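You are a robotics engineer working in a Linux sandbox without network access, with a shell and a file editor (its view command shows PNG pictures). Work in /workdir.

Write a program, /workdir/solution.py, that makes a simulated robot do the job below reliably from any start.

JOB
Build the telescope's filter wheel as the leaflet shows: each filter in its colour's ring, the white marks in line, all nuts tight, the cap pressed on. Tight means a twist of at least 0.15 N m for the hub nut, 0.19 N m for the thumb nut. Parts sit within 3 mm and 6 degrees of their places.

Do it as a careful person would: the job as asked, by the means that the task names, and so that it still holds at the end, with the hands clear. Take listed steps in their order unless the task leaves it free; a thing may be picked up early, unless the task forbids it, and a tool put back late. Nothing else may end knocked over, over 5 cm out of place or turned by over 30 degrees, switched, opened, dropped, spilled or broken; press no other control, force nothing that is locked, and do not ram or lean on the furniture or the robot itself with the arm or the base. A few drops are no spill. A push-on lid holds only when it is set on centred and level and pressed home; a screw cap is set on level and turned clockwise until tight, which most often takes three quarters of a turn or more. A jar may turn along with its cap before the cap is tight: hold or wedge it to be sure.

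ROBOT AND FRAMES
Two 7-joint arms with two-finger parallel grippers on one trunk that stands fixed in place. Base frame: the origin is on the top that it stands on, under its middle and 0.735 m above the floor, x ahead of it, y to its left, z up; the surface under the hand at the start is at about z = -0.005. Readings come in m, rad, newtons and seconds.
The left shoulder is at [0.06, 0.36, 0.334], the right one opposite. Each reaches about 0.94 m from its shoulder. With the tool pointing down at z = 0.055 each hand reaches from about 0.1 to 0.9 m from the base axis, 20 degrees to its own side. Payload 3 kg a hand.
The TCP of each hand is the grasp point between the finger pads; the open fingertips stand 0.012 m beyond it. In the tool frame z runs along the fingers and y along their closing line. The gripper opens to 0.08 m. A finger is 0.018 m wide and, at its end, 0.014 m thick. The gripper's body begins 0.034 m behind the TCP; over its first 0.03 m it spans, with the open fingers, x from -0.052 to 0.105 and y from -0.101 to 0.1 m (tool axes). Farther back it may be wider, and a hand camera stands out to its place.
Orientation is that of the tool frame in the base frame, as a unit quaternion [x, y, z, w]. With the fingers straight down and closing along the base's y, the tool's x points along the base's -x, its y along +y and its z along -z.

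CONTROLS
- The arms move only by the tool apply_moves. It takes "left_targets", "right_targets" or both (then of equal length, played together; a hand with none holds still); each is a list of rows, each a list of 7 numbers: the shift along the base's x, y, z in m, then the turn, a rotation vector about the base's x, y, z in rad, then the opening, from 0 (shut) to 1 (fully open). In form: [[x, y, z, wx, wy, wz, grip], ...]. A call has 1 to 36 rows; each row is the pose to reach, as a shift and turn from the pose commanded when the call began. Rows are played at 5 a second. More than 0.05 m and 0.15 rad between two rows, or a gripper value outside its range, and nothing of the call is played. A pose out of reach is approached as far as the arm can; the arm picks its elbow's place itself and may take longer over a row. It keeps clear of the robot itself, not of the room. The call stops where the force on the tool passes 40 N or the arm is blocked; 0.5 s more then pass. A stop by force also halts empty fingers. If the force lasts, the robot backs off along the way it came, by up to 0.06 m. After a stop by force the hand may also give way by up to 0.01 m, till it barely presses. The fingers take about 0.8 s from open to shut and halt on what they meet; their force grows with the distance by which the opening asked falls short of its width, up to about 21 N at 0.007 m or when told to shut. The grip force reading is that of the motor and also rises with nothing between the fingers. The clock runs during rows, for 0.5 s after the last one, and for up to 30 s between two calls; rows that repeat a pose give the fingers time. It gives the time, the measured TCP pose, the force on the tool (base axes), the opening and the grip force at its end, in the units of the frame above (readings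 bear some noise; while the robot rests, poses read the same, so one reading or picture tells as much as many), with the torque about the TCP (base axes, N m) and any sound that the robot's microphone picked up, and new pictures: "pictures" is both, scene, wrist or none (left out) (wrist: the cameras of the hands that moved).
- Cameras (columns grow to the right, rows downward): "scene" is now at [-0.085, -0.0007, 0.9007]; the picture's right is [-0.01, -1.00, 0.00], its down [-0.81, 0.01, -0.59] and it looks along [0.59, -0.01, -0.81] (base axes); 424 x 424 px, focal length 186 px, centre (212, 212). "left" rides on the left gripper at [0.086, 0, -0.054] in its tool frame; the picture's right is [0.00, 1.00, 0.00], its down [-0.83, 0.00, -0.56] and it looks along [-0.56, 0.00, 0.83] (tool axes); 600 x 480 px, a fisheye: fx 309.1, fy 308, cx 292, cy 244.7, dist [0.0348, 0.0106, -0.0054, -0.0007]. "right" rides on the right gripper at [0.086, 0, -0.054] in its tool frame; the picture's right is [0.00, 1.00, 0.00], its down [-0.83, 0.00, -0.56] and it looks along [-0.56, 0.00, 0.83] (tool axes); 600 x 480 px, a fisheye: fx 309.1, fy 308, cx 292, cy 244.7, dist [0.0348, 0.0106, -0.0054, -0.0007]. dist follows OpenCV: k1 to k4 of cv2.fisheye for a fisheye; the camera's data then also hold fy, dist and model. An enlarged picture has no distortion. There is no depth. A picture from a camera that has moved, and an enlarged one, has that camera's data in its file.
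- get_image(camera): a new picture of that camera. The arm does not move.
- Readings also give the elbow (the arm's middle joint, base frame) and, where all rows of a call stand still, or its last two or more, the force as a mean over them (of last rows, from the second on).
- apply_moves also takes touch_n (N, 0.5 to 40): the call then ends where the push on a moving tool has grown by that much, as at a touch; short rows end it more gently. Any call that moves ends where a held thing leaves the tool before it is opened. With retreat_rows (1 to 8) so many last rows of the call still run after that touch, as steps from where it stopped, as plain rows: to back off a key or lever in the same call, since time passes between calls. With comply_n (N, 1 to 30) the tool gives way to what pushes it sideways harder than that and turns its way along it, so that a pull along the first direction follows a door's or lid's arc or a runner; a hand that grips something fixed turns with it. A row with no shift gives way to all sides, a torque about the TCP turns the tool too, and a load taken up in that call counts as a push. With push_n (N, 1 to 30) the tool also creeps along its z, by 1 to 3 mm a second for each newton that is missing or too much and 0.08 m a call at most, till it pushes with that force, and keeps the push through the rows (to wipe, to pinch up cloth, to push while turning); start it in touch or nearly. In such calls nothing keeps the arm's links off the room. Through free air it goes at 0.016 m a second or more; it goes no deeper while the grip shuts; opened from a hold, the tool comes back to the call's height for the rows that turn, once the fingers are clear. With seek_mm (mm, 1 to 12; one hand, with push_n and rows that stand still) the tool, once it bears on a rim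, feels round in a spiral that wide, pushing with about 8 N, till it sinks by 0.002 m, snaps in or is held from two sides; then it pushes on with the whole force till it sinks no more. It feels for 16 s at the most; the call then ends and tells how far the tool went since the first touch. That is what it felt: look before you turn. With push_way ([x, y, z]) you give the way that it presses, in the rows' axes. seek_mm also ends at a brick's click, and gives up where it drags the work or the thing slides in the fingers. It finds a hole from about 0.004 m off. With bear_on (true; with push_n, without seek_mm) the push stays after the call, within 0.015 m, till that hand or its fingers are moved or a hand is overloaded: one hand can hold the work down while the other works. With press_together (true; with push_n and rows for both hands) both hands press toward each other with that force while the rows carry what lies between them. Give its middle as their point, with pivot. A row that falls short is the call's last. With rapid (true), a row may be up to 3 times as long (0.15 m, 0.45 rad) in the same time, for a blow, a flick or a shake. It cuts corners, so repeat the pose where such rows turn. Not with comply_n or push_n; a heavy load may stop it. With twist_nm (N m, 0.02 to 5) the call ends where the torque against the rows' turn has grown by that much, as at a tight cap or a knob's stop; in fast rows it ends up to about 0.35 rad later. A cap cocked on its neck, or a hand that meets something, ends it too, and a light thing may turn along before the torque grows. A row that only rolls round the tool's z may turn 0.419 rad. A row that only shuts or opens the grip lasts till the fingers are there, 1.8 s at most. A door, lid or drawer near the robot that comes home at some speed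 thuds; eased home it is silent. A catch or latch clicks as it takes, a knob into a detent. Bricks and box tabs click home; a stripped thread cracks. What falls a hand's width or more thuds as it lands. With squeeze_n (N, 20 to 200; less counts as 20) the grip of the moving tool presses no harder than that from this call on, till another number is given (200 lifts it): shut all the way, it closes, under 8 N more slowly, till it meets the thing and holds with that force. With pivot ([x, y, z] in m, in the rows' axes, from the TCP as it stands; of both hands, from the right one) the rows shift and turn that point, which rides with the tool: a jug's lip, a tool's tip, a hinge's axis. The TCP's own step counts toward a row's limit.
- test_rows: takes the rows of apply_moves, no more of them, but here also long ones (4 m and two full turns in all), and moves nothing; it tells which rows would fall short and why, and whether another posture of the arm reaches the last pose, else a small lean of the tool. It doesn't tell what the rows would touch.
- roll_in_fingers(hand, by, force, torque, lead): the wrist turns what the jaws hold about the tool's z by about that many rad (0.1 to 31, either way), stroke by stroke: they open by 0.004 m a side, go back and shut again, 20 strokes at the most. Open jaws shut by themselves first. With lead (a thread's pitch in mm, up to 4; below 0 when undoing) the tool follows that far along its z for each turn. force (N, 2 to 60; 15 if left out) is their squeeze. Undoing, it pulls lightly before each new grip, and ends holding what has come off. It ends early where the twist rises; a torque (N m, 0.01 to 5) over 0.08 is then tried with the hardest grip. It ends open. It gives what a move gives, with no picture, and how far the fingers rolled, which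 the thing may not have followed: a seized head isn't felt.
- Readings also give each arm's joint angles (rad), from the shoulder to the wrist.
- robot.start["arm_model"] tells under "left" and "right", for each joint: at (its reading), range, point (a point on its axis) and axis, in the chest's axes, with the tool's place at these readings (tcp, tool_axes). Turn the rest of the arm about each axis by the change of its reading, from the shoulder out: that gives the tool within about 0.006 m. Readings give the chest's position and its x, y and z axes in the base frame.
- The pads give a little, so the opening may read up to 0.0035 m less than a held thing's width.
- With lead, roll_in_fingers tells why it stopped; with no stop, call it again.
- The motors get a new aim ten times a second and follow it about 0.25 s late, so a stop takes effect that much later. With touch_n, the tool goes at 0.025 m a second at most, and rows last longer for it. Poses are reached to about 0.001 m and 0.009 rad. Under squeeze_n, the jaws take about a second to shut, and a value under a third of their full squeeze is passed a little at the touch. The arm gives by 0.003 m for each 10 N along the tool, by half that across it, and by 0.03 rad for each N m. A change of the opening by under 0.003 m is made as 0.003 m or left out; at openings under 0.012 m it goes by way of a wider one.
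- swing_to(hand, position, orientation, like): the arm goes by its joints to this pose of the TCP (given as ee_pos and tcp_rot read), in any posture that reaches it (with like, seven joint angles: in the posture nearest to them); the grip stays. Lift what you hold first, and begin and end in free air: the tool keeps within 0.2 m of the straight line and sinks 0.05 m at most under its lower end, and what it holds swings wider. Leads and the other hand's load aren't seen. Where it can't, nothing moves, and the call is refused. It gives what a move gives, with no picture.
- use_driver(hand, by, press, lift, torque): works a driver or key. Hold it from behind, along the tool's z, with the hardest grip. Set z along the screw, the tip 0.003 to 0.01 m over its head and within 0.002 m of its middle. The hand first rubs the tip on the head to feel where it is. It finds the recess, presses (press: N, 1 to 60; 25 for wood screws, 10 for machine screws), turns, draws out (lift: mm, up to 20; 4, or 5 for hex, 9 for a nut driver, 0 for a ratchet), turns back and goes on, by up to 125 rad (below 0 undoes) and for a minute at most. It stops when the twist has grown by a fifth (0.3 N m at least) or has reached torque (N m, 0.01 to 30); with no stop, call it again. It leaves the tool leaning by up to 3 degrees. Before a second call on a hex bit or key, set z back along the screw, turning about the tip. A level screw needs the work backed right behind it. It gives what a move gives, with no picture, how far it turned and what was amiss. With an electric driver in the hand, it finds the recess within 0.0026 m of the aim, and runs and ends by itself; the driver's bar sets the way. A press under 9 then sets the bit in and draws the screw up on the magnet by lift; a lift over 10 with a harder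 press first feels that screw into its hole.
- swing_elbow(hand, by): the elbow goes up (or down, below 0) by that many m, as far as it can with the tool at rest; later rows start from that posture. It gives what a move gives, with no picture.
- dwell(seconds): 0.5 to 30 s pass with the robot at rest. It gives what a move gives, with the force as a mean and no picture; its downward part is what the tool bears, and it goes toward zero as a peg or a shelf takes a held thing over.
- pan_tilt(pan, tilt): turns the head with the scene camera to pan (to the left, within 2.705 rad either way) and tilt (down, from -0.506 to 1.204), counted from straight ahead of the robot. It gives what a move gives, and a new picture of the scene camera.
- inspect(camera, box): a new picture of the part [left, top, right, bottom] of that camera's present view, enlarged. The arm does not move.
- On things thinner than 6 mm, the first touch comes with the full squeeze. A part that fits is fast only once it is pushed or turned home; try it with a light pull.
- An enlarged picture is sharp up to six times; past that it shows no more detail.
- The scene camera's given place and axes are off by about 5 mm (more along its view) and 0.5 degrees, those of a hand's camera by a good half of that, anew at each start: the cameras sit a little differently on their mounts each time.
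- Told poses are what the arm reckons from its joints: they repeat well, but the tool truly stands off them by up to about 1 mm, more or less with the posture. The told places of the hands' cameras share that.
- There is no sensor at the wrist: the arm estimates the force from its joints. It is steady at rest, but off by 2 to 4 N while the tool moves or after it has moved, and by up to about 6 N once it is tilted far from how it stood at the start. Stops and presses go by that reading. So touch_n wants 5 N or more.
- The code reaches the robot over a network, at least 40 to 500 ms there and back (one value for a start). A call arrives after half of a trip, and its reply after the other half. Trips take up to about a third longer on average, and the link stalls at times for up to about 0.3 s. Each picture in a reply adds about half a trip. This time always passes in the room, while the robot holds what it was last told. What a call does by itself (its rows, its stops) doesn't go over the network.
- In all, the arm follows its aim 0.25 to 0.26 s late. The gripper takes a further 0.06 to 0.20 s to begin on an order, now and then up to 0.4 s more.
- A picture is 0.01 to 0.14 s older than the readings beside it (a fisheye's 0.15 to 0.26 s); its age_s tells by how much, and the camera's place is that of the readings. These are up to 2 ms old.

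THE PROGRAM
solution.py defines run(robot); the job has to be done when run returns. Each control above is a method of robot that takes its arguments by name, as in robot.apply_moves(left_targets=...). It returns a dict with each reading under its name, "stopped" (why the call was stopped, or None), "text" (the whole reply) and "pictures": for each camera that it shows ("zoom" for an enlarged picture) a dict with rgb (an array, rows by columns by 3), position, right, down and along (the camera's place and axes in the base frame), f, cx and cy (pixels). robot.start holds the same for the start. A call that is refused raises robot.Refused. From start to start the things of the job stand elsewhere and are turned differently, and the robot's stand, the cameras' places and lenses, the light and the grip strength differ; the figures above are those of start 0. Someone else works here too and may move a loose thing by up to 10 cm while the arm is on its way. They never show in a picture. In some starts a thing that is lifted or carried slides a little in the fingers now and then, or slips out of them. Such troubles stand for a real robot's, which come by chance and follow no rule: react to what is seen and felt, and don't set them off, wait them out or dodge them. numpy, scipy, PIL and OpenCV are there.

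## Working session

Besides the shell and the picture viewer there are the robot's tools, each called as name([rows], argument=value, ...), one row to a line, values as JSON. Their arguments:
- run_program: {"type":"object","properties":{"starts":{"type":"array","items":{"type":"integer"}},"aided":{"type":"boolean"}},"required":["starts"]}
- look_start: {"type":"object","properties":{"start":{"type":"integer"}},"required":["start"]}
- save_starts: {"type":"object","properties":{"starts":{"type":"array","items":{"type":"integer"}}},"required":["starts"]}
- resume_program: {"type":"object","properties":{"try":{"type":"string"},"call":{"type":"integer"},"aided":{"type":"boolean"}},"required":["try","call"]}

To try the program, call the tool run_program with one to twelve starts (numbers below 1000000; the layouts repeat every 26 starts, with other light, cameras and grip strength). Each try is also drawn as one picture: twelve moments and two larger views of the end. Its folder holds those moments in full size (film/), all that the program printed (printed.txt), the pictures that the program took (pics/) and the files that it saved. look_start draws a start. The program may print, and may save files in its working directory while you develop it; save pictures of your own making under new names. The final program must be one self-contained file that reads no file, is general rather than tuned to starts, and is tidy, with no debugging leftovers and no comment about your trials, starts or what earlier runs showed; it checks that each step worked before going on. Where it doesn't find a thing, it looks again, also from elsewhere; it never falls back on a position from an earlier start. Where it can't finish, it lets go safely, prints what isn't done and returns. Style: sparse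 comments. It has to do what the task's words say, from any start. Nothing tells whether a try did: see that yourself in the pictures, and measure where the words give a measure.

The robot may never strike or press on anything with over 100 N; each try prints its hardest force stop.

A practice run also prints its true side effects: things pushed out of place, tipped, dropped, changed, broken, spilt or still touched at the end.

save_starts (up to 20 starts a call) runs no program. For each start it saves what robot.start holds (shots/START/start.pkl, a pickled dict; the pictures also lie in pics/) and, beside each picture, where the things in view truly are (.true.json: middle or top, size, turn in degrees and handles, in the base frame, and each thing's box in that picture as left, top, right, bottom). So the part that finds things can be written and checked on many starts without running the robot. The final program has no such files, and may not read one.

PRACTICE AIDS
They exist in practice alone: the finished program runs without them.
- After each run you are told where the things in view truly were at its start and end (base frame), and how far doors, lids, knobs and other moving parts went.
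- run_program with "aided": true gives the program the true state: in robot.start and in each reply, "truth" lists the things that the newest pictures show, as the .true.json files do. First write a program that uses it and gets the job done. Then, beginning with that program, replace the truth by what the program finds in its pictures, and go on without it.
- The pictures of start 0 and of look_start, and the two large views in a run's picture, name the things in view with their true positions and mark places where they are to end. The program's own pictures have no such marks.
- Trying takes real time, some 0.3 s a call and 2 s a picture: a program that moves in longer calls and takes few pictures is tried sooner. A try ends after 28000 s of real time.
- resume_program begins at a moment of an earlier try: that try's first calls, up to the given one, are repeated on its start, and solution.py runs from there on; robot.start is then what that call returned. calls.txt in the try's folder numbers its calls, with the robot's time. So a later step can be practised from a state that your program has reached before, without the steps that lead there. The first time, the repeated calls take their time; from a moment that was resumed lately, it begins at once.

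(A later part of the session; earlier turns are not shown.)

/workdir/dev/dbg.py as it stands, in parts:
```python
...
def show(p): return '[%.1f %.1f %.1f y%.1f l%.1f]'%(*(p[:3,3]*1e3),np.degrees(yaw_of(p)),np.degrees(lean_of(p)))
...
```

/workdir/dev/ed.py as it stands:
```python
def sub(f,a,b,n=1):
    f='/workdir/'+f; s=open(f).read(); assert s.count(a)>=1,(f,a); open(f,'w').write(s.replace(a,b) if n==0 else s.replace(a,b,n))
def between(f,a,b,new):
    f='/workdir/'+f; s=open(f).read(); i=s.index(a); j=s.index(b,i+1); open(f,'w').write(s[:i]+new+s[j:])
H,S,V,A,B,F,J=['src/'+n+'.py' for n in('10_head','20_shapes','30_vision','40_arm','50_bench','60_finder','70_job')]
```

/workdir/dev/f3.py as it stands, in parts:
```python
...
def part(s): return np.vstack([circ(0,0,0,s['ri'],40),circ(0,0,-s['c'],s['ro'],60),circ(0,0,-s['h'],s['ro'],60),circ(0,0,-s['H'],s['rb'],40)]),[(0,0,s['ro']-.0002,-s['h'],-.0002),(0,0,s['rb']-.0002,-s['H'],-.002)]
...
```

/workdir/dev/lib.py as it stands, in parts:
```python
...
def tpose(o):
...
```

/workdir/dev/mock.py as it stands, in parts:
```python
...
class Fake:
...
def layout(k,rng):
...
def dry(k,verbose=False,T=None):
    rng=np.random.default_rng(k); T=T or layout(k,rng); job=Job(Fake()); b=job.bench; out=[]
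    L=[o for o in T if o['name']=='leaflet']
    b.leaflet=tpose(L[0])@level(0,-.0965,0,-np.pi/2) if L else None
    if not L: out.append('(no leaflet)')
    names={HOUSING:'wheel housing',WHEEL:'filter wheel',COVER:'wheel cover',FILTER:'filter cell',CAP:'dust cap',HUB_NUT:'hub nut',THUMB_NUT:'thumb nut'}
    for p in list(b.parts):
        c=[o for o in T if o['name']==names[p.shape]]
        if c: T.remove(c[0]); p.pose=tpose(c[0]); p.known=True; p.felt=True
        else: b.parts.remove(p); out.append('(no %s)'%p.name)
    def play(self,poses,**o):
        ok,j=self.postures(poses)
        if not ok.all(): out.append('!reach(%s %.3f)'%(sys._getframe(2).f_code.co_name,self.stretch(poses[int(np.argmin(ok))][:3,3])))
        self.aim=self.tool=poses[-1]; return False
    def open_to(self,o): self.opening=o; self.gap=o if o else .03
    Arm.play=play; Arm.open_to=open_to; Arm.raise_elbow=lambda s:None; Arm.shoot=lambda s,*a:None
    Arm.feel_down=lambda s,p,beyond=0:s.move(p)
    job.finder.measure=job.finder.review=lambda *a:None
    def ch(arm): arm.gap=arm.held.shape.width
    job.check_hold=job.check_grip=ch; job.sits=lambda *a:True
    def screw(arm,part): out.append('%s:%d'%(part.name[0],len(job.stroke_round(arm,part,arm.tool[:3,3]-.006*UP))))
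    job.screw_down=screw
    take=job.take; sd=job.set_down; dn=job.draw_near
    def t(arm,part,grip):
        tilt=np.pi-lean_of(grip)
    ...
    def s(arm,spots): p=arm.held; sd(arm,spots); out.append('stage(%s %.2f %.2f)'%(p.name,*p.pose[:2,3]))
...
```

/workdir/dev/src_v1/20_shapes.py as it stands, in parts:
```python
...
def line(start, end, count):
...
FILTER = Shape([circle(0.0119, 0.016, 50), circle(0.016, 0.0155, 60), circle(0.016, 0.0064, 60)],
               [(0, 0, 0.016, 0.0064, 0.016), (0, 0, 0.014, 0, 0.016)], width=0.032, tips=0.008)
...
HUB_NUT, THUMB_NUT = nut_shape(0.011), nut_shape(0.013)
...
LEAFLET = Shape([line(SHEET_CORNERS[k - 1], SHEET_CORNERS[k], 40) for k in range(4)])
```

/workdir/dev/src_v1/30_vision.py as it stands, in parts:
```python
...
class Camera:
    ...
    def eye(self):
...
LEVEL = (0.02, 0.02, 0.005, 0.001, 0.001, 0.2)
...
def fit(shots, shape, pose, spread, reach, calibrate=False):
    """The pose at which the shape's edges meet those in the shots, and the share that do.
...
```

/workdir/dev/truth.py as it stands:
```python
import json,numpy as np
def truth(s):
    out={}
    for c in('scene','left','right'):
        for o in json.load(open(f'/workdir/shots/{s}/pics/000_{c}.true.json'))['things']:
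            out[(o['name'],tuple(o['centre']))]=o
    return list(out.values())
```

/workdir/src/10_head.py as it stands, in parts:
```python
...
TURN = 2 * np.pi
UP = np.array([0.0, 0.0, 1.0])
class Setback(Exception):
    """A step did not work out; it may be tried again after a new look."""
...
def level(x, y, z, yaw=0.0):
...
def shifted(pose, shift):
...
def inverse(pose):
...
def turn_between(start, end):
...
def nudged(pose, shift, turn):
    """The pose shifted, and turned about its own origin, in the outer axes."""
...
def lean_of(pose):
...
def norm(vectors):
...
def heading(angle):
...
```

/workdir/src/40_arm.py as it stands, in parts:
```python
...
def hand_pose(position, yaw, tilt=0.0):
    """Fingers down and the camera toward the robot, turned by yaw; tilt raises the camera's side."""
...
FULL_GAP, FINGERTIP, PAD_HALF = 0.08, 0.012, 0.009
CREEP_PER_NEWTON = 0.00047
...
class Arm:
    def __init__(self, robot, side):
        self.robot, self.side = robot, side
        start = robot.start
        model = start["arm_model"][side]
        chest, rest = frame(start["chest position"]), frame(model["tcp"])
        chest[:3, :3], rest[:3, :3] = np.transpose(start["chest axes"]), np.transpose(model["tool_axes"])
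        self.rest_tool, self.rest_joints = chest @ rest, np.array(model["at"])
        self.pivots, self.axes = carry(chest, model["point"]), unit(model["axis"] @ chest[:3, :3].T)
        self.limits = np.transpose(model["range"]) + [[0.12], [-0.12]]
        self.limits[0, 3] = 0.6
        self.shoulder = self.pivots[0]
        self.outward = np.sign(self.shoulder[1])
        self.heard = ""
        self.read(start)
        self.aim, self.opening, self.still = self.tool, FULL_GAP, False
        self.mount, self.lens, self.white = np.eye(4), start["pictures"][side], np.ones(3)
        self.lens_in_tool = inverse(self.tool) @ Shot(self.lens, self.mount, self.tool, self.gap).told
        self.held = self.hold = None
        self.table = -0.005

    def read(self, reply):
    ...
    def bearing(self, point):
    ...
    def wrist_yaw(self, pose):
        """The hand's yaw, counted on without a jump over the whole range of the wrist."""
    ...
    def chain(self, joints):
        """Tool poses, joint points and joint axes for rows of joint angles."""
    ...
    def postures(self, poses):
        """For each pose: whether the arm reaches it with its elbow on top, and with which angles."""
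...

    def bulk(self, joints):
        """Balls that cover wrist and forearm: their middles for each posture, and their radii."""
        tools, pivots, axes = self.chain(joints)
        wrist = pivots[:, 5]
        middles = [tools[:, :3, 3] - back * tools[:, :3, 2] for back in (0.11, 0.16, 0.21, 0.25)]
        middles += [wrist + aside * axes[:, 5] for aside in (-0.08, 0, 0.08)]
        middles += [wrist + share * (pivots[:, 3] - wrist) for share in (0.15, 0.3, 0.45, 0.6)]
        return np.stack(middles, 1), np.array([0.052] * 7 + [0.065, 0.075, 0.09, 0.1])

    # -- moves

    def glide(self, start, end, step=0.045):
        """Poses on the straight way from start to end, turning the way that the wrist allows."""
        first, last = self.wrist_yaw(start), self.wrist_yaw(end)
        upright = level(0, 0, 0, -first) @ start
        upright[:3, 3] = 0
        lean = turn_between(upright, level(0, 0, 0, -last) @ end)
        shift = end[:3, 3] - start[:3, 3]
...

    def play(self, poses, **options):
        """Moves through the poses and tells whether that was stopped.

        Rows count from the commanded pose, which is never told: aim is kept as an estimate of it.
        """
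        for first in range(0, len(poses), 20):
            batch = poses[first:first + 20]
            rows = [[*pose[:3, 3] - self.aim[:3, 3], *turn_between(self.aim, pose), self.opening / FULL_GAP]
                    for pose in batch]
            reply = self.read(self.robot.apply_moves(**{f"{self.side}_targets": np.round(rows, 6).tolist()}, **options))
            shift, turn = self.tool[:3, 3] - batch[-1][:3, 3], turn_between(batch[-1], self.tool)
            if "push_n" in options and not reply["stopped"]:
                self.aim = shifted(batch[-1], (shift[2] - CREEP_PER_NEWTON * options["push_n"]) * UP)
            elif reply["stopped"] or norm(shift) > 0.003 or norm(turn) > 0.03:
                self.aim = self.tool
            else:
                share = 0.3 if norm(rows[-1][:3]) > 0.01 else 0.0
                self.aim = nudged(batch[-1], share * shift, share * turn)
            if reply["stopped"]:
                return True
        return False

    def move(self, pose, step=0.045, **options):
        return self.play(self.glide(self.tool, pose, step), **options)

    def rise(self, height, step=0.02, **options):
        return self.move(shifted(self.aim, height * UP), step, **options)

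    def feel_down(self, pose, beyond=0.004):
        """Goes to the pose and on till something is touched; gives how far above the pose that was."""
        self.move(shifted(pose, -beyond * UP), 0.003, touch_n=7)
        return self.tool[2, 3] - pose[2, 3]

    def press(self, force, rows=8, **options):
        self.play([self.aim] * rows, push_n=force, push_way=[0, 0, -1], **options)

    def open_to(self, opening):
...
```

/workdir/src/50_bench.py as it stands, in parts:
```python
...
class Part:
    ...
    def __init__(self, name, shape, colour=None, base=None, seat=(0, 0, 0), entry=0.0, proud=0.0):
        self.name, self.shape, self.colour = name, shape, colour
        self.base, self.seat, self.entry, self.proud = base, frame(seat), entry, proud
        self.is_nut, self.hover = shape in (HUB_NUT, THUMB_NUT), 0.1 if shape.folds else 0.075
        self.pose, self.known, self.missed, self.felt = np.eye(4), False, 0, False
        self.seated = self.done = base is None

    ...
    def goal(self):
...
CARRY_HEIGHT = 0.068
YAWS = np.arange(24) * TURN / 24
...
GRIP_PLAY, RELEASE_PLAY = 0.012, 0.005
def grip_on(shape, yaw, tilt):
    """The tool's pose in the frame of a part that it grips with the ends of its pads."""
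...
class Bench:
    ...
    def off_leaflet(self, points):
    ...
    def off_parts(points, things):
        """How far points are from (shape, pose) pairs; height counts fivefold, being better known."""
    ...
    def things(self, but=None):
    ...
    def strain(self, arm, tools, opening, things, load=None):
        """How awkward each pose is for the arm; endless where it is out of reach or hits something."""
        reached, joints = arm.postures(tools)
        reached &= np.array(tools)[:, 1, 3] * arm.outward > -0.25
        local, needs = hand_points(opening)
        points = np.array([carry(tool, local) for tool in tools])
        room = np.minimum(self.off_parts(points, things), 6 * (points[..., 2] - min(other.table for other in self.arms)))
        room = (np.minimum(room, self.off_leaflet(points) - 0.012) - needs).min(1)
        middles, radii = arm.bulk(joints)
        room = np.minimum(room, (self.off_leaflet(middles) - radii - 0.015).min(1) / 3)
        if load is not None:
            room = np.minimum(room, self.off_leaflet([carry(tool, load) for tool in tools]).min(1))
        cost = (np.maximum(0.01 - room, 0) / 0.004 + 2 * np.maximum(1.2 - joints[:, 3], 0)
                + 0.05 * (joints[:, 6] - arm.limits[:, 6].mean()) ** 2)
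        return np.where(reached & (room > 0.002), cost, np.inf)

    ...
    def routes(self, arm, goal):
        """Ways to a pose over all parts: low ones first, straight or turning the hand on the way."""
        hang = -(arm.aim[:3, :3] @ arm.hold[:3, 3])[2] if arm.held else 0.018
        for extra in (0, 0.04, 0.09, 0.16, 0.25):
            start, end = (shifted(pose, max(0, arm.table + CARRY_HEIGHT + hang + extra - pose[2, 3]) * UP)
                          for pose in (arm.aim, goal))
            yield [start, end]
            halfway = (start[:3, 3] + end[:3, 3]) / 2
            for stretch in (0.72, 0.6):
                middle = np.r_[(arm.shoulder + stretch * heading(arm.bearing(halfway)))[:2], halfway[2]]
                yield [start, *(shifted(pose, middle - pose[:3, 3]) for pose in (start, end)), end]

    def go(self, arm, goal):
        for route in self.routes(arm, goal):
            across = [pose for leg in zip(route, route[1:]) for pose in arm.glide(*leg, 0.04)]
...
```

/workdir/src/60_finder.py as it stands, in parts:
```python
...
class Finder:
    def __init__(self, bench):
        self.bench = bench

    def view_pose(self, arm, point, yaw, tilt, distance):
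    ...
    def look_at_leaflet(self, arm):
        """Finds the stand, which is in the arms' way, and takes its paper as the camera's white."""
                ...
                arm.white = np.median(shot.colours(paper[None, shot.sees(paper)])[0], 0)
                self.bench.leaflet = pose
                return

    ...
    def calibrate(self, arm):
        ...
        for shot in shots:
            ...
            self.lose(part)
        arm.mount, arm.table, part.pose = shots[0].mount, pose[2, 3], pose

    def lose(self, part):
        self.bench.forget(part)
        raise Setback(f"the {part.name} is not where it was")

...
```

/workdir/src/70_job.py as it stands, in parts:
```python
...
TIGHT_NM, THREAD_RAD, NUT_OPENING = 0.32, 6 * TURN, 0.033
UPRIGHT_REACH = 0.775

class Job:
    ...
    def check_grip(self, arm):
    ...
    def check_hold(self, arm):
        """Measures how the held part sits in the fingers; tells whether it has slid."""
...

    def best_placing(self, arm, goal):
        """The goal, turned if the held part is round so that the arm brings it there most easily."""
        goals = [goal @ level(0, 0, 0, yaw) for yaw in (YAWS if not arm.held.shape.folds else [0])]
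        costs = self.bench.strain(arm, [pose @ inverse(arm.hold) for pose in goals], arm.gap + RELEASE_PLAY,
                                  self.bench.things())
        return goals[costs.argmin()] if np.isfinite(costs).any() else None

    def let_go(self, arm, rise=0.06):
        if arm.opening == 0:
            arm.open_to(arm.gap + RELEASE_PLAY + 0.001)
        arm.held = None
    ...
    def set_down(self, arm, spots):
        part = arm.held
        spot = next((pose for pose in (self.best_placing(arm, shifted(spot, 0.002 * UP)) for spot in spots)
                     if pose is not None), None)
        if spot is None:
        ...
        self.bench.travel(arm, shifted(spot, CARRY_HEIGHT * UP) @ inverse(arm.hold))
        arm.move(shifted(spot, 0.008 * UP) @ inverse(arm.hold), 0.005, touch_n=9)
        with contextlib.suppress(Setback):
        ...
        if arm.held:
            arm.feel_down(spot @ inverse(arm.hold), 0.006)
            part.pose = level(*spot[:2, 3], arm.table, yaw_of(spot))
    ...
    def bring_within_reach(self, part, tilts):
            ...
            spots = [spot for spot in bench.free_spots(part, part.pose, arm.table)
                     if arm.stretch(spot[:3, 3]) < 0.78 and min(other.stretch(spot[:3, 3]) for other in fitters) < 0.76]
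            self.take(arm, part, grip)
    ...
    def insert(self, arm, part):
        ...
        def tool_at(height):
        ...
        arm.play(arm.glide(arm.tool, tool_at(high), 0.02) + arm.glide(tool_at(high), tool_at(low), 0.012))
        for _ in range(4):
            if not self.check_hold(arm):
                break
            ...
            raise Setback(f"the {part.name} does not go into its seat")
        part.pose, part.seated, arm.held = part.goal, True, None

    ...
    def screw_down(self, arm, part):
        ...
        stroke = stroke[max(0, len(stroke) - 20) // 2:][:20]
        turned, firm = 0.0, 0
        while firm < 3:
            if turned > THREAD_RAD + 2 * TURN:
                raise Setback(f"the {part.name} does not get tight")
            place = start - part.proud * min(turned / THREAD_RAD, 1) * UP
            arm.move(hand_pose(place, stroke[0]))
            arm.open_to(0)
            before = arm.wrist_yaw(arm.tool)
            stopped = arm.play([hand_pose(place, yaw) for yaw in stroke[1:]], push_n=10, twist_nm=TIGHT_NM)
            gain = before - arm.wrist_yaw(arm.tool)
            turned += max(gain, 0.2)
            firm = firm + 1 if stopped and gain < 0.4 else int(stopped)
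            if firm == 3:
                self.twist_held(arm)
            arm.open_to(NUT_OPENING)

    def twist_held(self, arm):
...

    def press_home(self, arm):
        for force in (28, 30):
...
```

```bash
cd /workdir/dev && python3 - <<'E'
from ed import *
between(A,'    def play(','    def rise(','''    def play(self, poses, **options):
        """Moves through the poses and tells whether that was stopped.

        Rows count from the commanded pose, which is never told: aim is kept as an estimate of it.
        """
        for first in range(0, len(poses), 20):
            batch = poses[first:first + 20]
            rows = [[*pose[:3, 3] - self.aim[:3, 3], *turn_between(self.aim, pose), self.opening / FULL_GAP]
                    for pose in batch]
            reply = self.read(self.robot.apply_moves(**{f"{self.side}_targets": np.round(rows, 6).tolist()}, **options))
            shift, turn = self.tool[:3, 3] - batch[-1][:3, 3], turn_between(batch[-1], self.tool)
            if "push_n" in options and not reply["stopped"]:
                self.aim = shifted(batch[-1], (shift[2] - CREEP_PER_NEWTON * options["push_n"]) * UP)
            elif reply["stopped"] or norm(shift) > 0.002 or norm(turn) > 0.03:
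                self.aim = self.tool
            else:
                share = 0.4 if norm(rows[-1][:3]) > 0.01 else 0.0
                self.aim = nudged(batch[-1], share * shift, share * turn)
            if "leant on" in reply["text"]:
                self.berth += 0.012
                raise Setback("the arm touched something")
            if reply["stopped"]:
                return True
        return False

    def move(self, pose, step=0.03, **options):
        start = shifted(self.aim, (self.tool - self.aim)[2, 3] * UP)
        return self.play(self.glide(start, pose, step), **options)

    def home_in(self, pose):
        """Comes down to a pose in short steps, taking out what the tool strays from their line."""
        for height in (0.003, 0.002, 0.001, 0.0):
            self.play(self.glide(self.aim, shifted(pose, height * UP)))
            self.aim = shifted(self.aim, (self.tool - self.aim)[:3, 3] * (0.6, 0.6, 0))

''')
sub(A,'''        self.table = -0.005
''','''        self.table, self.berth = -0.005, 0.0
''')
between(A,'    def bulk(','    # -- moves','''    def bulk(self, joints):
        """Balls that cover wrist, forearm and elbow: their middles for each posture, and their radii."""
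        tools, pivots, axes = self.chain(joints)
        wrist, elbow = pivots[:, 5], pivots[:, 3]
        middles = [tools[:, :3, 3] - back * tools[:, :3, 2] for back in (0.11, 0.16, 0.21, 0.25)]
        middles += [wrist + aside * axes[:, 5] for aside in (-0.08, 0, 0.08)]
        middles += [wrist + share * (elbow - wrist) for share in (0.15, 0.3, 0.45, 0.6, 0.8)]
        middles += [elbow + aside * axes[:, 3] for aside in (-0.05, 0.05)]
        return np.stack(middles, 1), self.berth + np.r_[[0.052] * 7, 0.065, 0.075, 0.09, 0.09, 0.075, 0.066, 0.066]

''')
sub(B,'''        room = np.minimum(room, (self.off_leaflet(middles) - radii - 0.015).min(1) / 3)
''','''        clear = np.minimum(self.off_leaflet(middles) - 0.015, self.off_parts(middles - radii[:, None] * UP, things))
        room = np.minimum(room, (clear - radii).min(1) / 3)
''')
between(B,'            halfway =','    def go(','''            halfway = (start[:3, 3] + end[:3, 3]) / 2
            middles = [np.r_[(arm.shoulder + stretch * heading(arm.bearing(halfway) + swing))[:2], halfway[2]]
                       for stretch in (0.48, 0.6, 0.72) for swing in (-0.4, 0, 0.4)]
            for middle in sorted(middles, key=lambda middle: norm(middle - halfway)):
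                yield [start, *(shifted(pose, middle - pose[:3, 3]) for pose in (start, end)), end]

''')
between(J,'    def best_placing','    def let_go','''    def best_placing(self, arm, goal):
        """The goal, turned if the held part is round so that the arm brings it there most easily."""
        goals = np.array([goal @ level(0, 0, 0, yaw) for yaw in (YAWS if not arm.held.shape.folds else [0])])
        tools = goals @ inverse(arm.hold)
        costs = 0.3 * np.abs([arm.wrist_yaw(tool) - arm.wrist_yaw(arm.aim) for tool in tools])
        for lift in (0.002, arm.table + CARRY_HEIGHT - goal[2, 3]):
            costs += self.bench.strain(arm, shifted(tools, lift * UP), arm.gap + RELEASE_PLAY, self.bench.things())
        return goals[costs.argmin()] if np.isfinite(costs).any() else None

''')
sub(J,'''        spot = next((pose for pose in (self.best_placing(arm, shifted(spot, 0.002 * UP)) for spot in spots)
                     if pose is not None), None)''','''        spot = next((pose for pose in (self.best_placing(arm, spot) for spot in spots) if pose is not None), None)''')
sub(J,'shifted(spot, 0.008 * UP)','shifted(spot, 0.01 * UP)')
sub(J,'arm.feel_down(spot @ inverse(arm.hold), 0.006)','arm.feel_down(spot @ inverse(arm.hold))')
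sub(A,'''    def feel_down(self, pose, beyond=0.004):''','''    def feel_down(self, pose):''')
sub(A,'-beyond * UP','-0.004 * UP')
sub(J,'''                     if arm.stretch(spot[:3, 3]) < 0.78 and min(other.stretch(spot[:3, 3]) for other in fitters) < 0.76]''',
'''                     if 0.4 < arm.stretch(spot[:3, 3]) < 0.78 and bench.off_leaflet(spot[:3, 3]) > 0.09
                     and min(other.stretch(spot[:3, 3]) for other in fitters) < 0.76]''')
between(J,'''        for _ in range(4):
            if not self.check_hold''','        part.pose, part.seated, arm.held','''        for attempt in range(3):
            if attempt:
                arm.move(tool_at(low), 0.004)
            if self.check_hold(arm):
                arm.move(tool_at(low), 0.003)
                self.check_hold(arm)
            if part.is_nut and (norm(arm.hold[:2, 3]) > 0.002 or lean_of(arm.hold) < np.pi - 0.05):
                raise Setback(f"the {part.name} has slid in the fingers")
            arm.home_in(tool_at(low - 0.003))
            if arm.feel_down(tool_at(0)) < SEAT_PLAY:
                break
        for options in ({"seek_mm": 3}, {}):
            self.check_grip(arm)
            if arm.tool[2, 3] > tool_at(SEAT_PLAY)[2, 3]:
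                arm.press(11, **options)
        if arm.tool[2, 3] > tool_at(SEAT_PLAY)[2, 3]:
            raise Setback(f"the {part.name} does not go into its seat")
''')
sub(J,'UPRIGHT_REACH = 0.775','UPRIGHT_REACH, SEAT_PLAY = 0.775, 0.0018')
between(J,'        turned, firm = 0.0, 0','    def press_home','''        firm = 0.0
        while firm < 4:
            if part.turned > THREAD_RAD + 4 * TURN:
                part.turned = THREAD_RAD
                raise Setback(f"the {part.name} does not get tight")
            place = start - part.proud * min(part.turned / THREAD_RAD, 1) * UP
            arm.move(hand_pose(place, stroke[0]))
            arm.open_to(0)
            before = arm.wrist_yaw(arm.tool)
            stopped = arm.play([hand_pose(place, yaw) for yaw in stroke[1:]], push_n=10, twist_nm=TIGHT_NM)
            part.turned += before - arm.wrist_yaw(arm.tool)
            # Short of the thread's end, a stop is most often only noise in the torque reading.
            firm += stopped * (1 if part.turned > THREAD_RAD else 0.35)
            arm.open_to(NUT_OPENING)

''')
sub(J,'part.pose, part.seated, arm.held = part.goal, True, None','part.pose, part.seated, part.turned, arm.held = part.goal, True, 0.0, None')
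sub(B,'self.pose, self.known, self.missed, self.felt = np.eye(4), False, 0, False','self.pose, self.known, self.missed, self.felt, self.turned = np.eye(4), False, 0, False, 0.0')
sub('dev/mock.py','lambda s,p,beyond=0:s.move(p)','lambda s,p:0*s.move(p)')
E
OMP_NUM_THREADS=1 python3 mock.py 2>&1 | sort -n | sed 's/ filter//g; s/ tilt//g; s/thumb nut /t/g'
```

```text
0 2s h:37 [r blue 0.15 @0.324] t:37 t:37
1 2s draw(-39 10) [l hub nut 0.15 @0.359] stage(hub nut 0.42 0.18) h:37 [l black 0.30 @0.457] [r red 0.30 @0.709] [r yellow 0.15 @0.403] draw(-9 5) t:37 t:37
2 2s [r hub nut 0.45 @0.506] stage(hub nut 0.46 0.00) h:37 [r red 0.15 @0.324] t:37 t:37
3 3s h:37 [r black 0.30 @0.279] [r green 0.15 @0.802] [l t1 0.30 @0.833] stage(t1 0.76 0.08) t:37 [r t2 0.15 @0.800] stage(t2 0.74 -0.04) t:37
4 3s [r hub nut 0.60 @0.357] stage(hub nut 0.42 -0.14) h:37 [r black 0.60 @0.280] stage(black 0.42 -0.18) t:37 t:37
5 3s [r hub nut 0.15 @0.318] stage(hub nut 0.40 -0.14) h:37 [r black 0.15 @0.806] t:37 t:37 [l dust cap 0.45 @0.400] stage(dust cap 0.46 0.18)
6 2s h:37 t:37 [l t2 0.15 @0.798] stage(t2 0.78 0.12) t:37
7 3s [r hub nut 0.30 @0.471] stage(hub nut 0.54 -0.18) h:37 [r black 0.60 @0.428] stage(black 0.54 -0.24) [r red 0.15 @0.798] [r yellow 0.30 @0.822] [l green 0.15 @0.805] [l t1 0.30 @0.827] stage(t1 0.80 0.22) t:37 t:37
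8 2s h:37 [r blue 0.15 @0.816] [l t1 0.15 @0.823] stage(t1 0.78 0.12) t:37 t:37
9 2s h:37 [r black 0.15 @0.330] t:37 [l t2 0.60 @0.874] stage(t2 0.78 0.12) t:37 [l dust cap 0.15 @0.800]
10 2s h:37 t:37 t:37 [l dust cap 0.30 @0.415]
11 2s [r hub nut 0.30 @0.285] stage(hub nut 0.50 -0.42) h:37 [r green 0.60 @0.229] stage(green 0.46 -0.34) t:37 t:37
12 3s h:37 [r black 0.45 @0.860] stage(black 0.78 -0.12) [r red 0.75 @0.887] stage(red 0.74 -0.04) t:37 [l t2 0.60 @0.858] stage(t2 0.76 0.08) t:37
13 2s h:37 [r black 0.30 @0.830] t:37 t:37
14 3s [l hub nut 0.30 @0.462] stage(hub nut 0.52 0.26) h:37 [r blue 0.15 @0.440] [l yellow 0.60 @0.864] stage(yellow 0.76 0.08) [r green 0.30 @0.472] t:37 t:37 [r dust cap 0.30 @0.571]
15 5s stage(wheel 0.68 -0.06) [l wheel 0.30 @0.749] FAIL(the hub nut is out of reach) FAIL(the purple is out of reach) stage(black 0.68 -0.06) [l black 0.30 @0.749] [r red 0.30 @0.835] stage(red 0.68 -0.06) [l red 0.30 @0.749] FAIL(the yellow is out of reach) FAIL(the green is out of reach) t:37 FAIL(the t2 is out of reach) [l dust cap 0.30 @0.596]
16 2s h:37 [l purple 0.45 @0.868] stage(purple 0.74 0.04) t:37 t:37
17 2s h:37 [l red 0.30 @0.846] [l green 0.15 @0.520] t:37 [l t2 0.45 @0.394] stage(t2 0.48 0.22) t:37 [l dust cap 0.30 @0.384]
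18 3s [l hub nut 0.45 @0.491] stage(hub nut 0.46 0.02) h:37 [r black 0.45 @0.470] stage(black 0.46 -0.04) t:37 [l t2 0.45 @0.863] stage(t2 0.80 0.20) t:37
19 4s [r hub nut 0.45 @0.510] stage(hub nut 0.56 -0.14) h:37 [l blue 0.15 @0.635] FAIL(the red is out of reach) stage(green 0.60 -0.16) [l green 0.30 @0.750] t:37 [l t2 0.30 @0.833] stage(t2 0.80 0.20) t:37
```

```bash
cd /workdir/dev && python3 - <<'E'
from ed import *
between(A,'        wrist, elbow = pivots','    # -- moves','''        wrist, elbow = pivots[:, 5], pivots[:, 3]
        forearm = axes[:, 4] * np.sign(((elbow - wrist) * axes[:, 4]).sum(1))[:, None]
        balls = [(tools[:, :3, 3] - back * tools[:, :3, 2], 0.05) for back in (0.11, 0.16, 0.21, 0.25)]
        balls += [(wrist + back * forearm + aside * axes[:, 5], 0.035 if back else 0.052)
                  for aside in (-0.075, 0, 0.075) for back in (0, 0.06, 0.11, 0.16)]
        balls += [(wrist + back * forearm, 0.064) for back in (0.2, 0.26, 0.32)]
        balls += [(elbow + aside * axes[:, 3], 0.062) for aside in (-0.06, 0, 0.06)]
        middles, radii = zip(*balls)
        return np.stack(middles, 1), np.array(radii) + self.berth

''')
sub(B,'self.off_leaflet(middles) - 0.015','self.off_leaflet(middles) - 0.008')
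sub(F,'''        self.bench = bench
''','''        self.bench, self.leaflet_shots = bench, {}
''')
sub(F,'''                self.bench.leaflet = pose
''','''                self.bench.leaflet, self.leaflet_shots[arm] = pose, shot
''')
sub(F,'''        arm.mount, arm.table, part.pose = shots[0].mount, pose[2, 3], pose
''','''        arm.mount, arm.table, part.pose = shots[0].mount, pose[2, 3], pose
        if arm in self.leaflet_shots:
            self.leaflet_shots[arm].mount = arm.mount
            self.bench.leaflet = fit([self.leaflet_shots[arm]], LEAFLET, self.bench.leaflet, LEVEL, 0.015)[0]
''')
E
OMP_NUM_THREADS=1 python3 mock.py 7 12 14 15 19 2>&1 | sort -n | sed 's/ filter//g; s/ tilt//g; s/thumb nut /t/g'
```

```text
7 3s h:37 [r black 0.60 @0.428] stage(black 0.54 -0.24) [r red 0.15 @0.798] [r yellow 0.15 @0.822] [l green 0.15 @0.805] [l t1 0.30 @0.827] stage(t1 0.80 0.22) t:37 t:37
12 3s h:37 [r black 0.45 @0.860] stage(black 0.78 -0.12) [r red 0.75 @0.887] stage(red 0.74 -0.04) t:37 [l t2 0.45 @0.858] stage(t2 0.76 0.08) t:37
14 2s h:37 [l yellow 0.45 @0.864] stage(yellow 0.76 0.08) [r green 0.30 @0.472] t:37 t:37 [r dust cap 0.30 @0.571]
15 3s [r wheel 0.15 @0.695] FAIL(the hub nut is out of reach) [r purple 0.60 @0.852] stage(purple 0.74 -0.04) [r red 0.30 @0.835] [l yellow 0.60 @0.852] stage(yellow 0.80 0.22) FAIL(the green is out of reach) t:37 FAIL(the t2 is out of reach) [l dust cap 0.30 @0.596]
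19 3s [r hub nut 0.45 @0.510] stage(hub nut 0.56 -0.14) h:37 FAIL(the red is out of reach) [r green 0.30 @0.512] t:37 [l t2 0.30 @0.833] stage(t2 0.80 0.20) t:37
```

```bash
cd /workdir/dev && cat > far.py <<'E'
from mock import *
for k in (19,15,12,9):
    job=Job(Fake()); b=job.bench
    T=layout(k,None); L=[o for o in T if o['name']=='leaflet']; b.leaflet=tpose(L[0])@level(0,-.0965,0,-np.pi/2); print(k,show(b.leaflet))
    for o in T:
        p=tpose(o)
        if min(a.stretch(p[:3,3]) for a in b.arms)<.86: continue
        for arm in b.arms:
            if arm.stretch(p[:3,3])>.92: continue
            out=[]
            for tilt in (.3,.45,.6,.75,.85,1.0):
                tools=[p@grip_on(FILTER if 'cell' in o['name'] else HUB_NUT,y,tilt) for y in YAWS]
                ok,j=arm.postures(tools); m,r=arm.bulk(j); c=(b.off_leaflet(m)-r)
                i=np.argmax(np.where(ok,c.min(1),-9))
                out.append('%.2f:%s'%(tilt,'%.0f(b%d q4 %.2f)'%(c[i].min()*1e3,c[i].argmin(),j[i,3]) if ok.any() else '-'))
            print('  ',o['name'],o['centre'][:2],arm.side,'%.3f'%arm.stretch(p[:3,3]),*out)
E
python3 far.py
```

```text
19 [468.49 -34.68 -10.00] yaw -1.00 lean 0.00
   filter cell [0.874, -0.069] right 0.865 0.30:- 0.45:-20(b21 q4 0.67) 0.60:1(b21 q4 0.89) 0.75:-1(b21 q4 0.94) 0.85:-4(b21 q4 0.85) 1.00:-6(b21 q4 0.81)
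15 [520.97 22.09 -4.00] yaw 6.00 lean 0.00
   hub nut [0.916, -0.102] right 0.894 0.30:- 0.45:- 0.60:- 0.75:- 0.85:- 1.00:-
   thumb nut [0.912, 0.196] left 0.868 0.30:- 0.45:- 0.60:-7(b19 q4 0.86) 0.75:-5(b19 q4 0.85) 0.85:-4(b19 q4 0.89) 1.00:-8(b19 q4 0.75)
12 [445.37 250.95 -7.00] yaw -3.00 lean 0.00
   filter cell [0.888, -0.127] right 0.860 0.30:- 0.45:216(b21 q4 0.78) 0.60:222(b21 q4 0.94) 0.75:234(b21 q4 0.96) 0.85:240(b21 q4 0.88) 1.00:242(b21 q4 0.64)
   filter cell [0.869, 0.003] left 0.884 0.30:- 0.45:- 0.60:- 0.75:-21(b19 q4 0.70) 0.85:-24(b19 q4 0.68) 1.00:-
   filter cell [0.869, 0.003] right 0.887 0.30:- 0.45:- 0.60:- 0.75:162(b21 q4 0.66) 0.85:158(b21 q4 0.67) 1.00:-
9 [375.97 30.91 -6.00] yaw -6.00 lean 0.00
   thumb nut [0.879, 0.054] left 0.874 0.30:- 0.45:- 0.60:38(b19 q4 0.75) 0.75:42(b19 q4 0.77) 0.85:41(b19 q4 0.74) 1.00:33(b19 q4 0.64)
   thumb nut [0.879, 0.054] right 0.918 0.30:- 0.45:- 0.60:- 0.75:- 0.85:- 1.00:-
```

```bash
cd /workdir/dev && python3 - <<'E'
from lib import *
ims=[cv2.resize(cv2.imread('/workdir/shots/%d/pics/000_scene.png'%k)[125:245,130:290],None,fx=4,fy=4,interpolation=cv2.INTER_CUBIC) for k in (15,41)]
cv2.imwrite('m.png',np.hstack(ims))
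E
```

```text
(no output)
```

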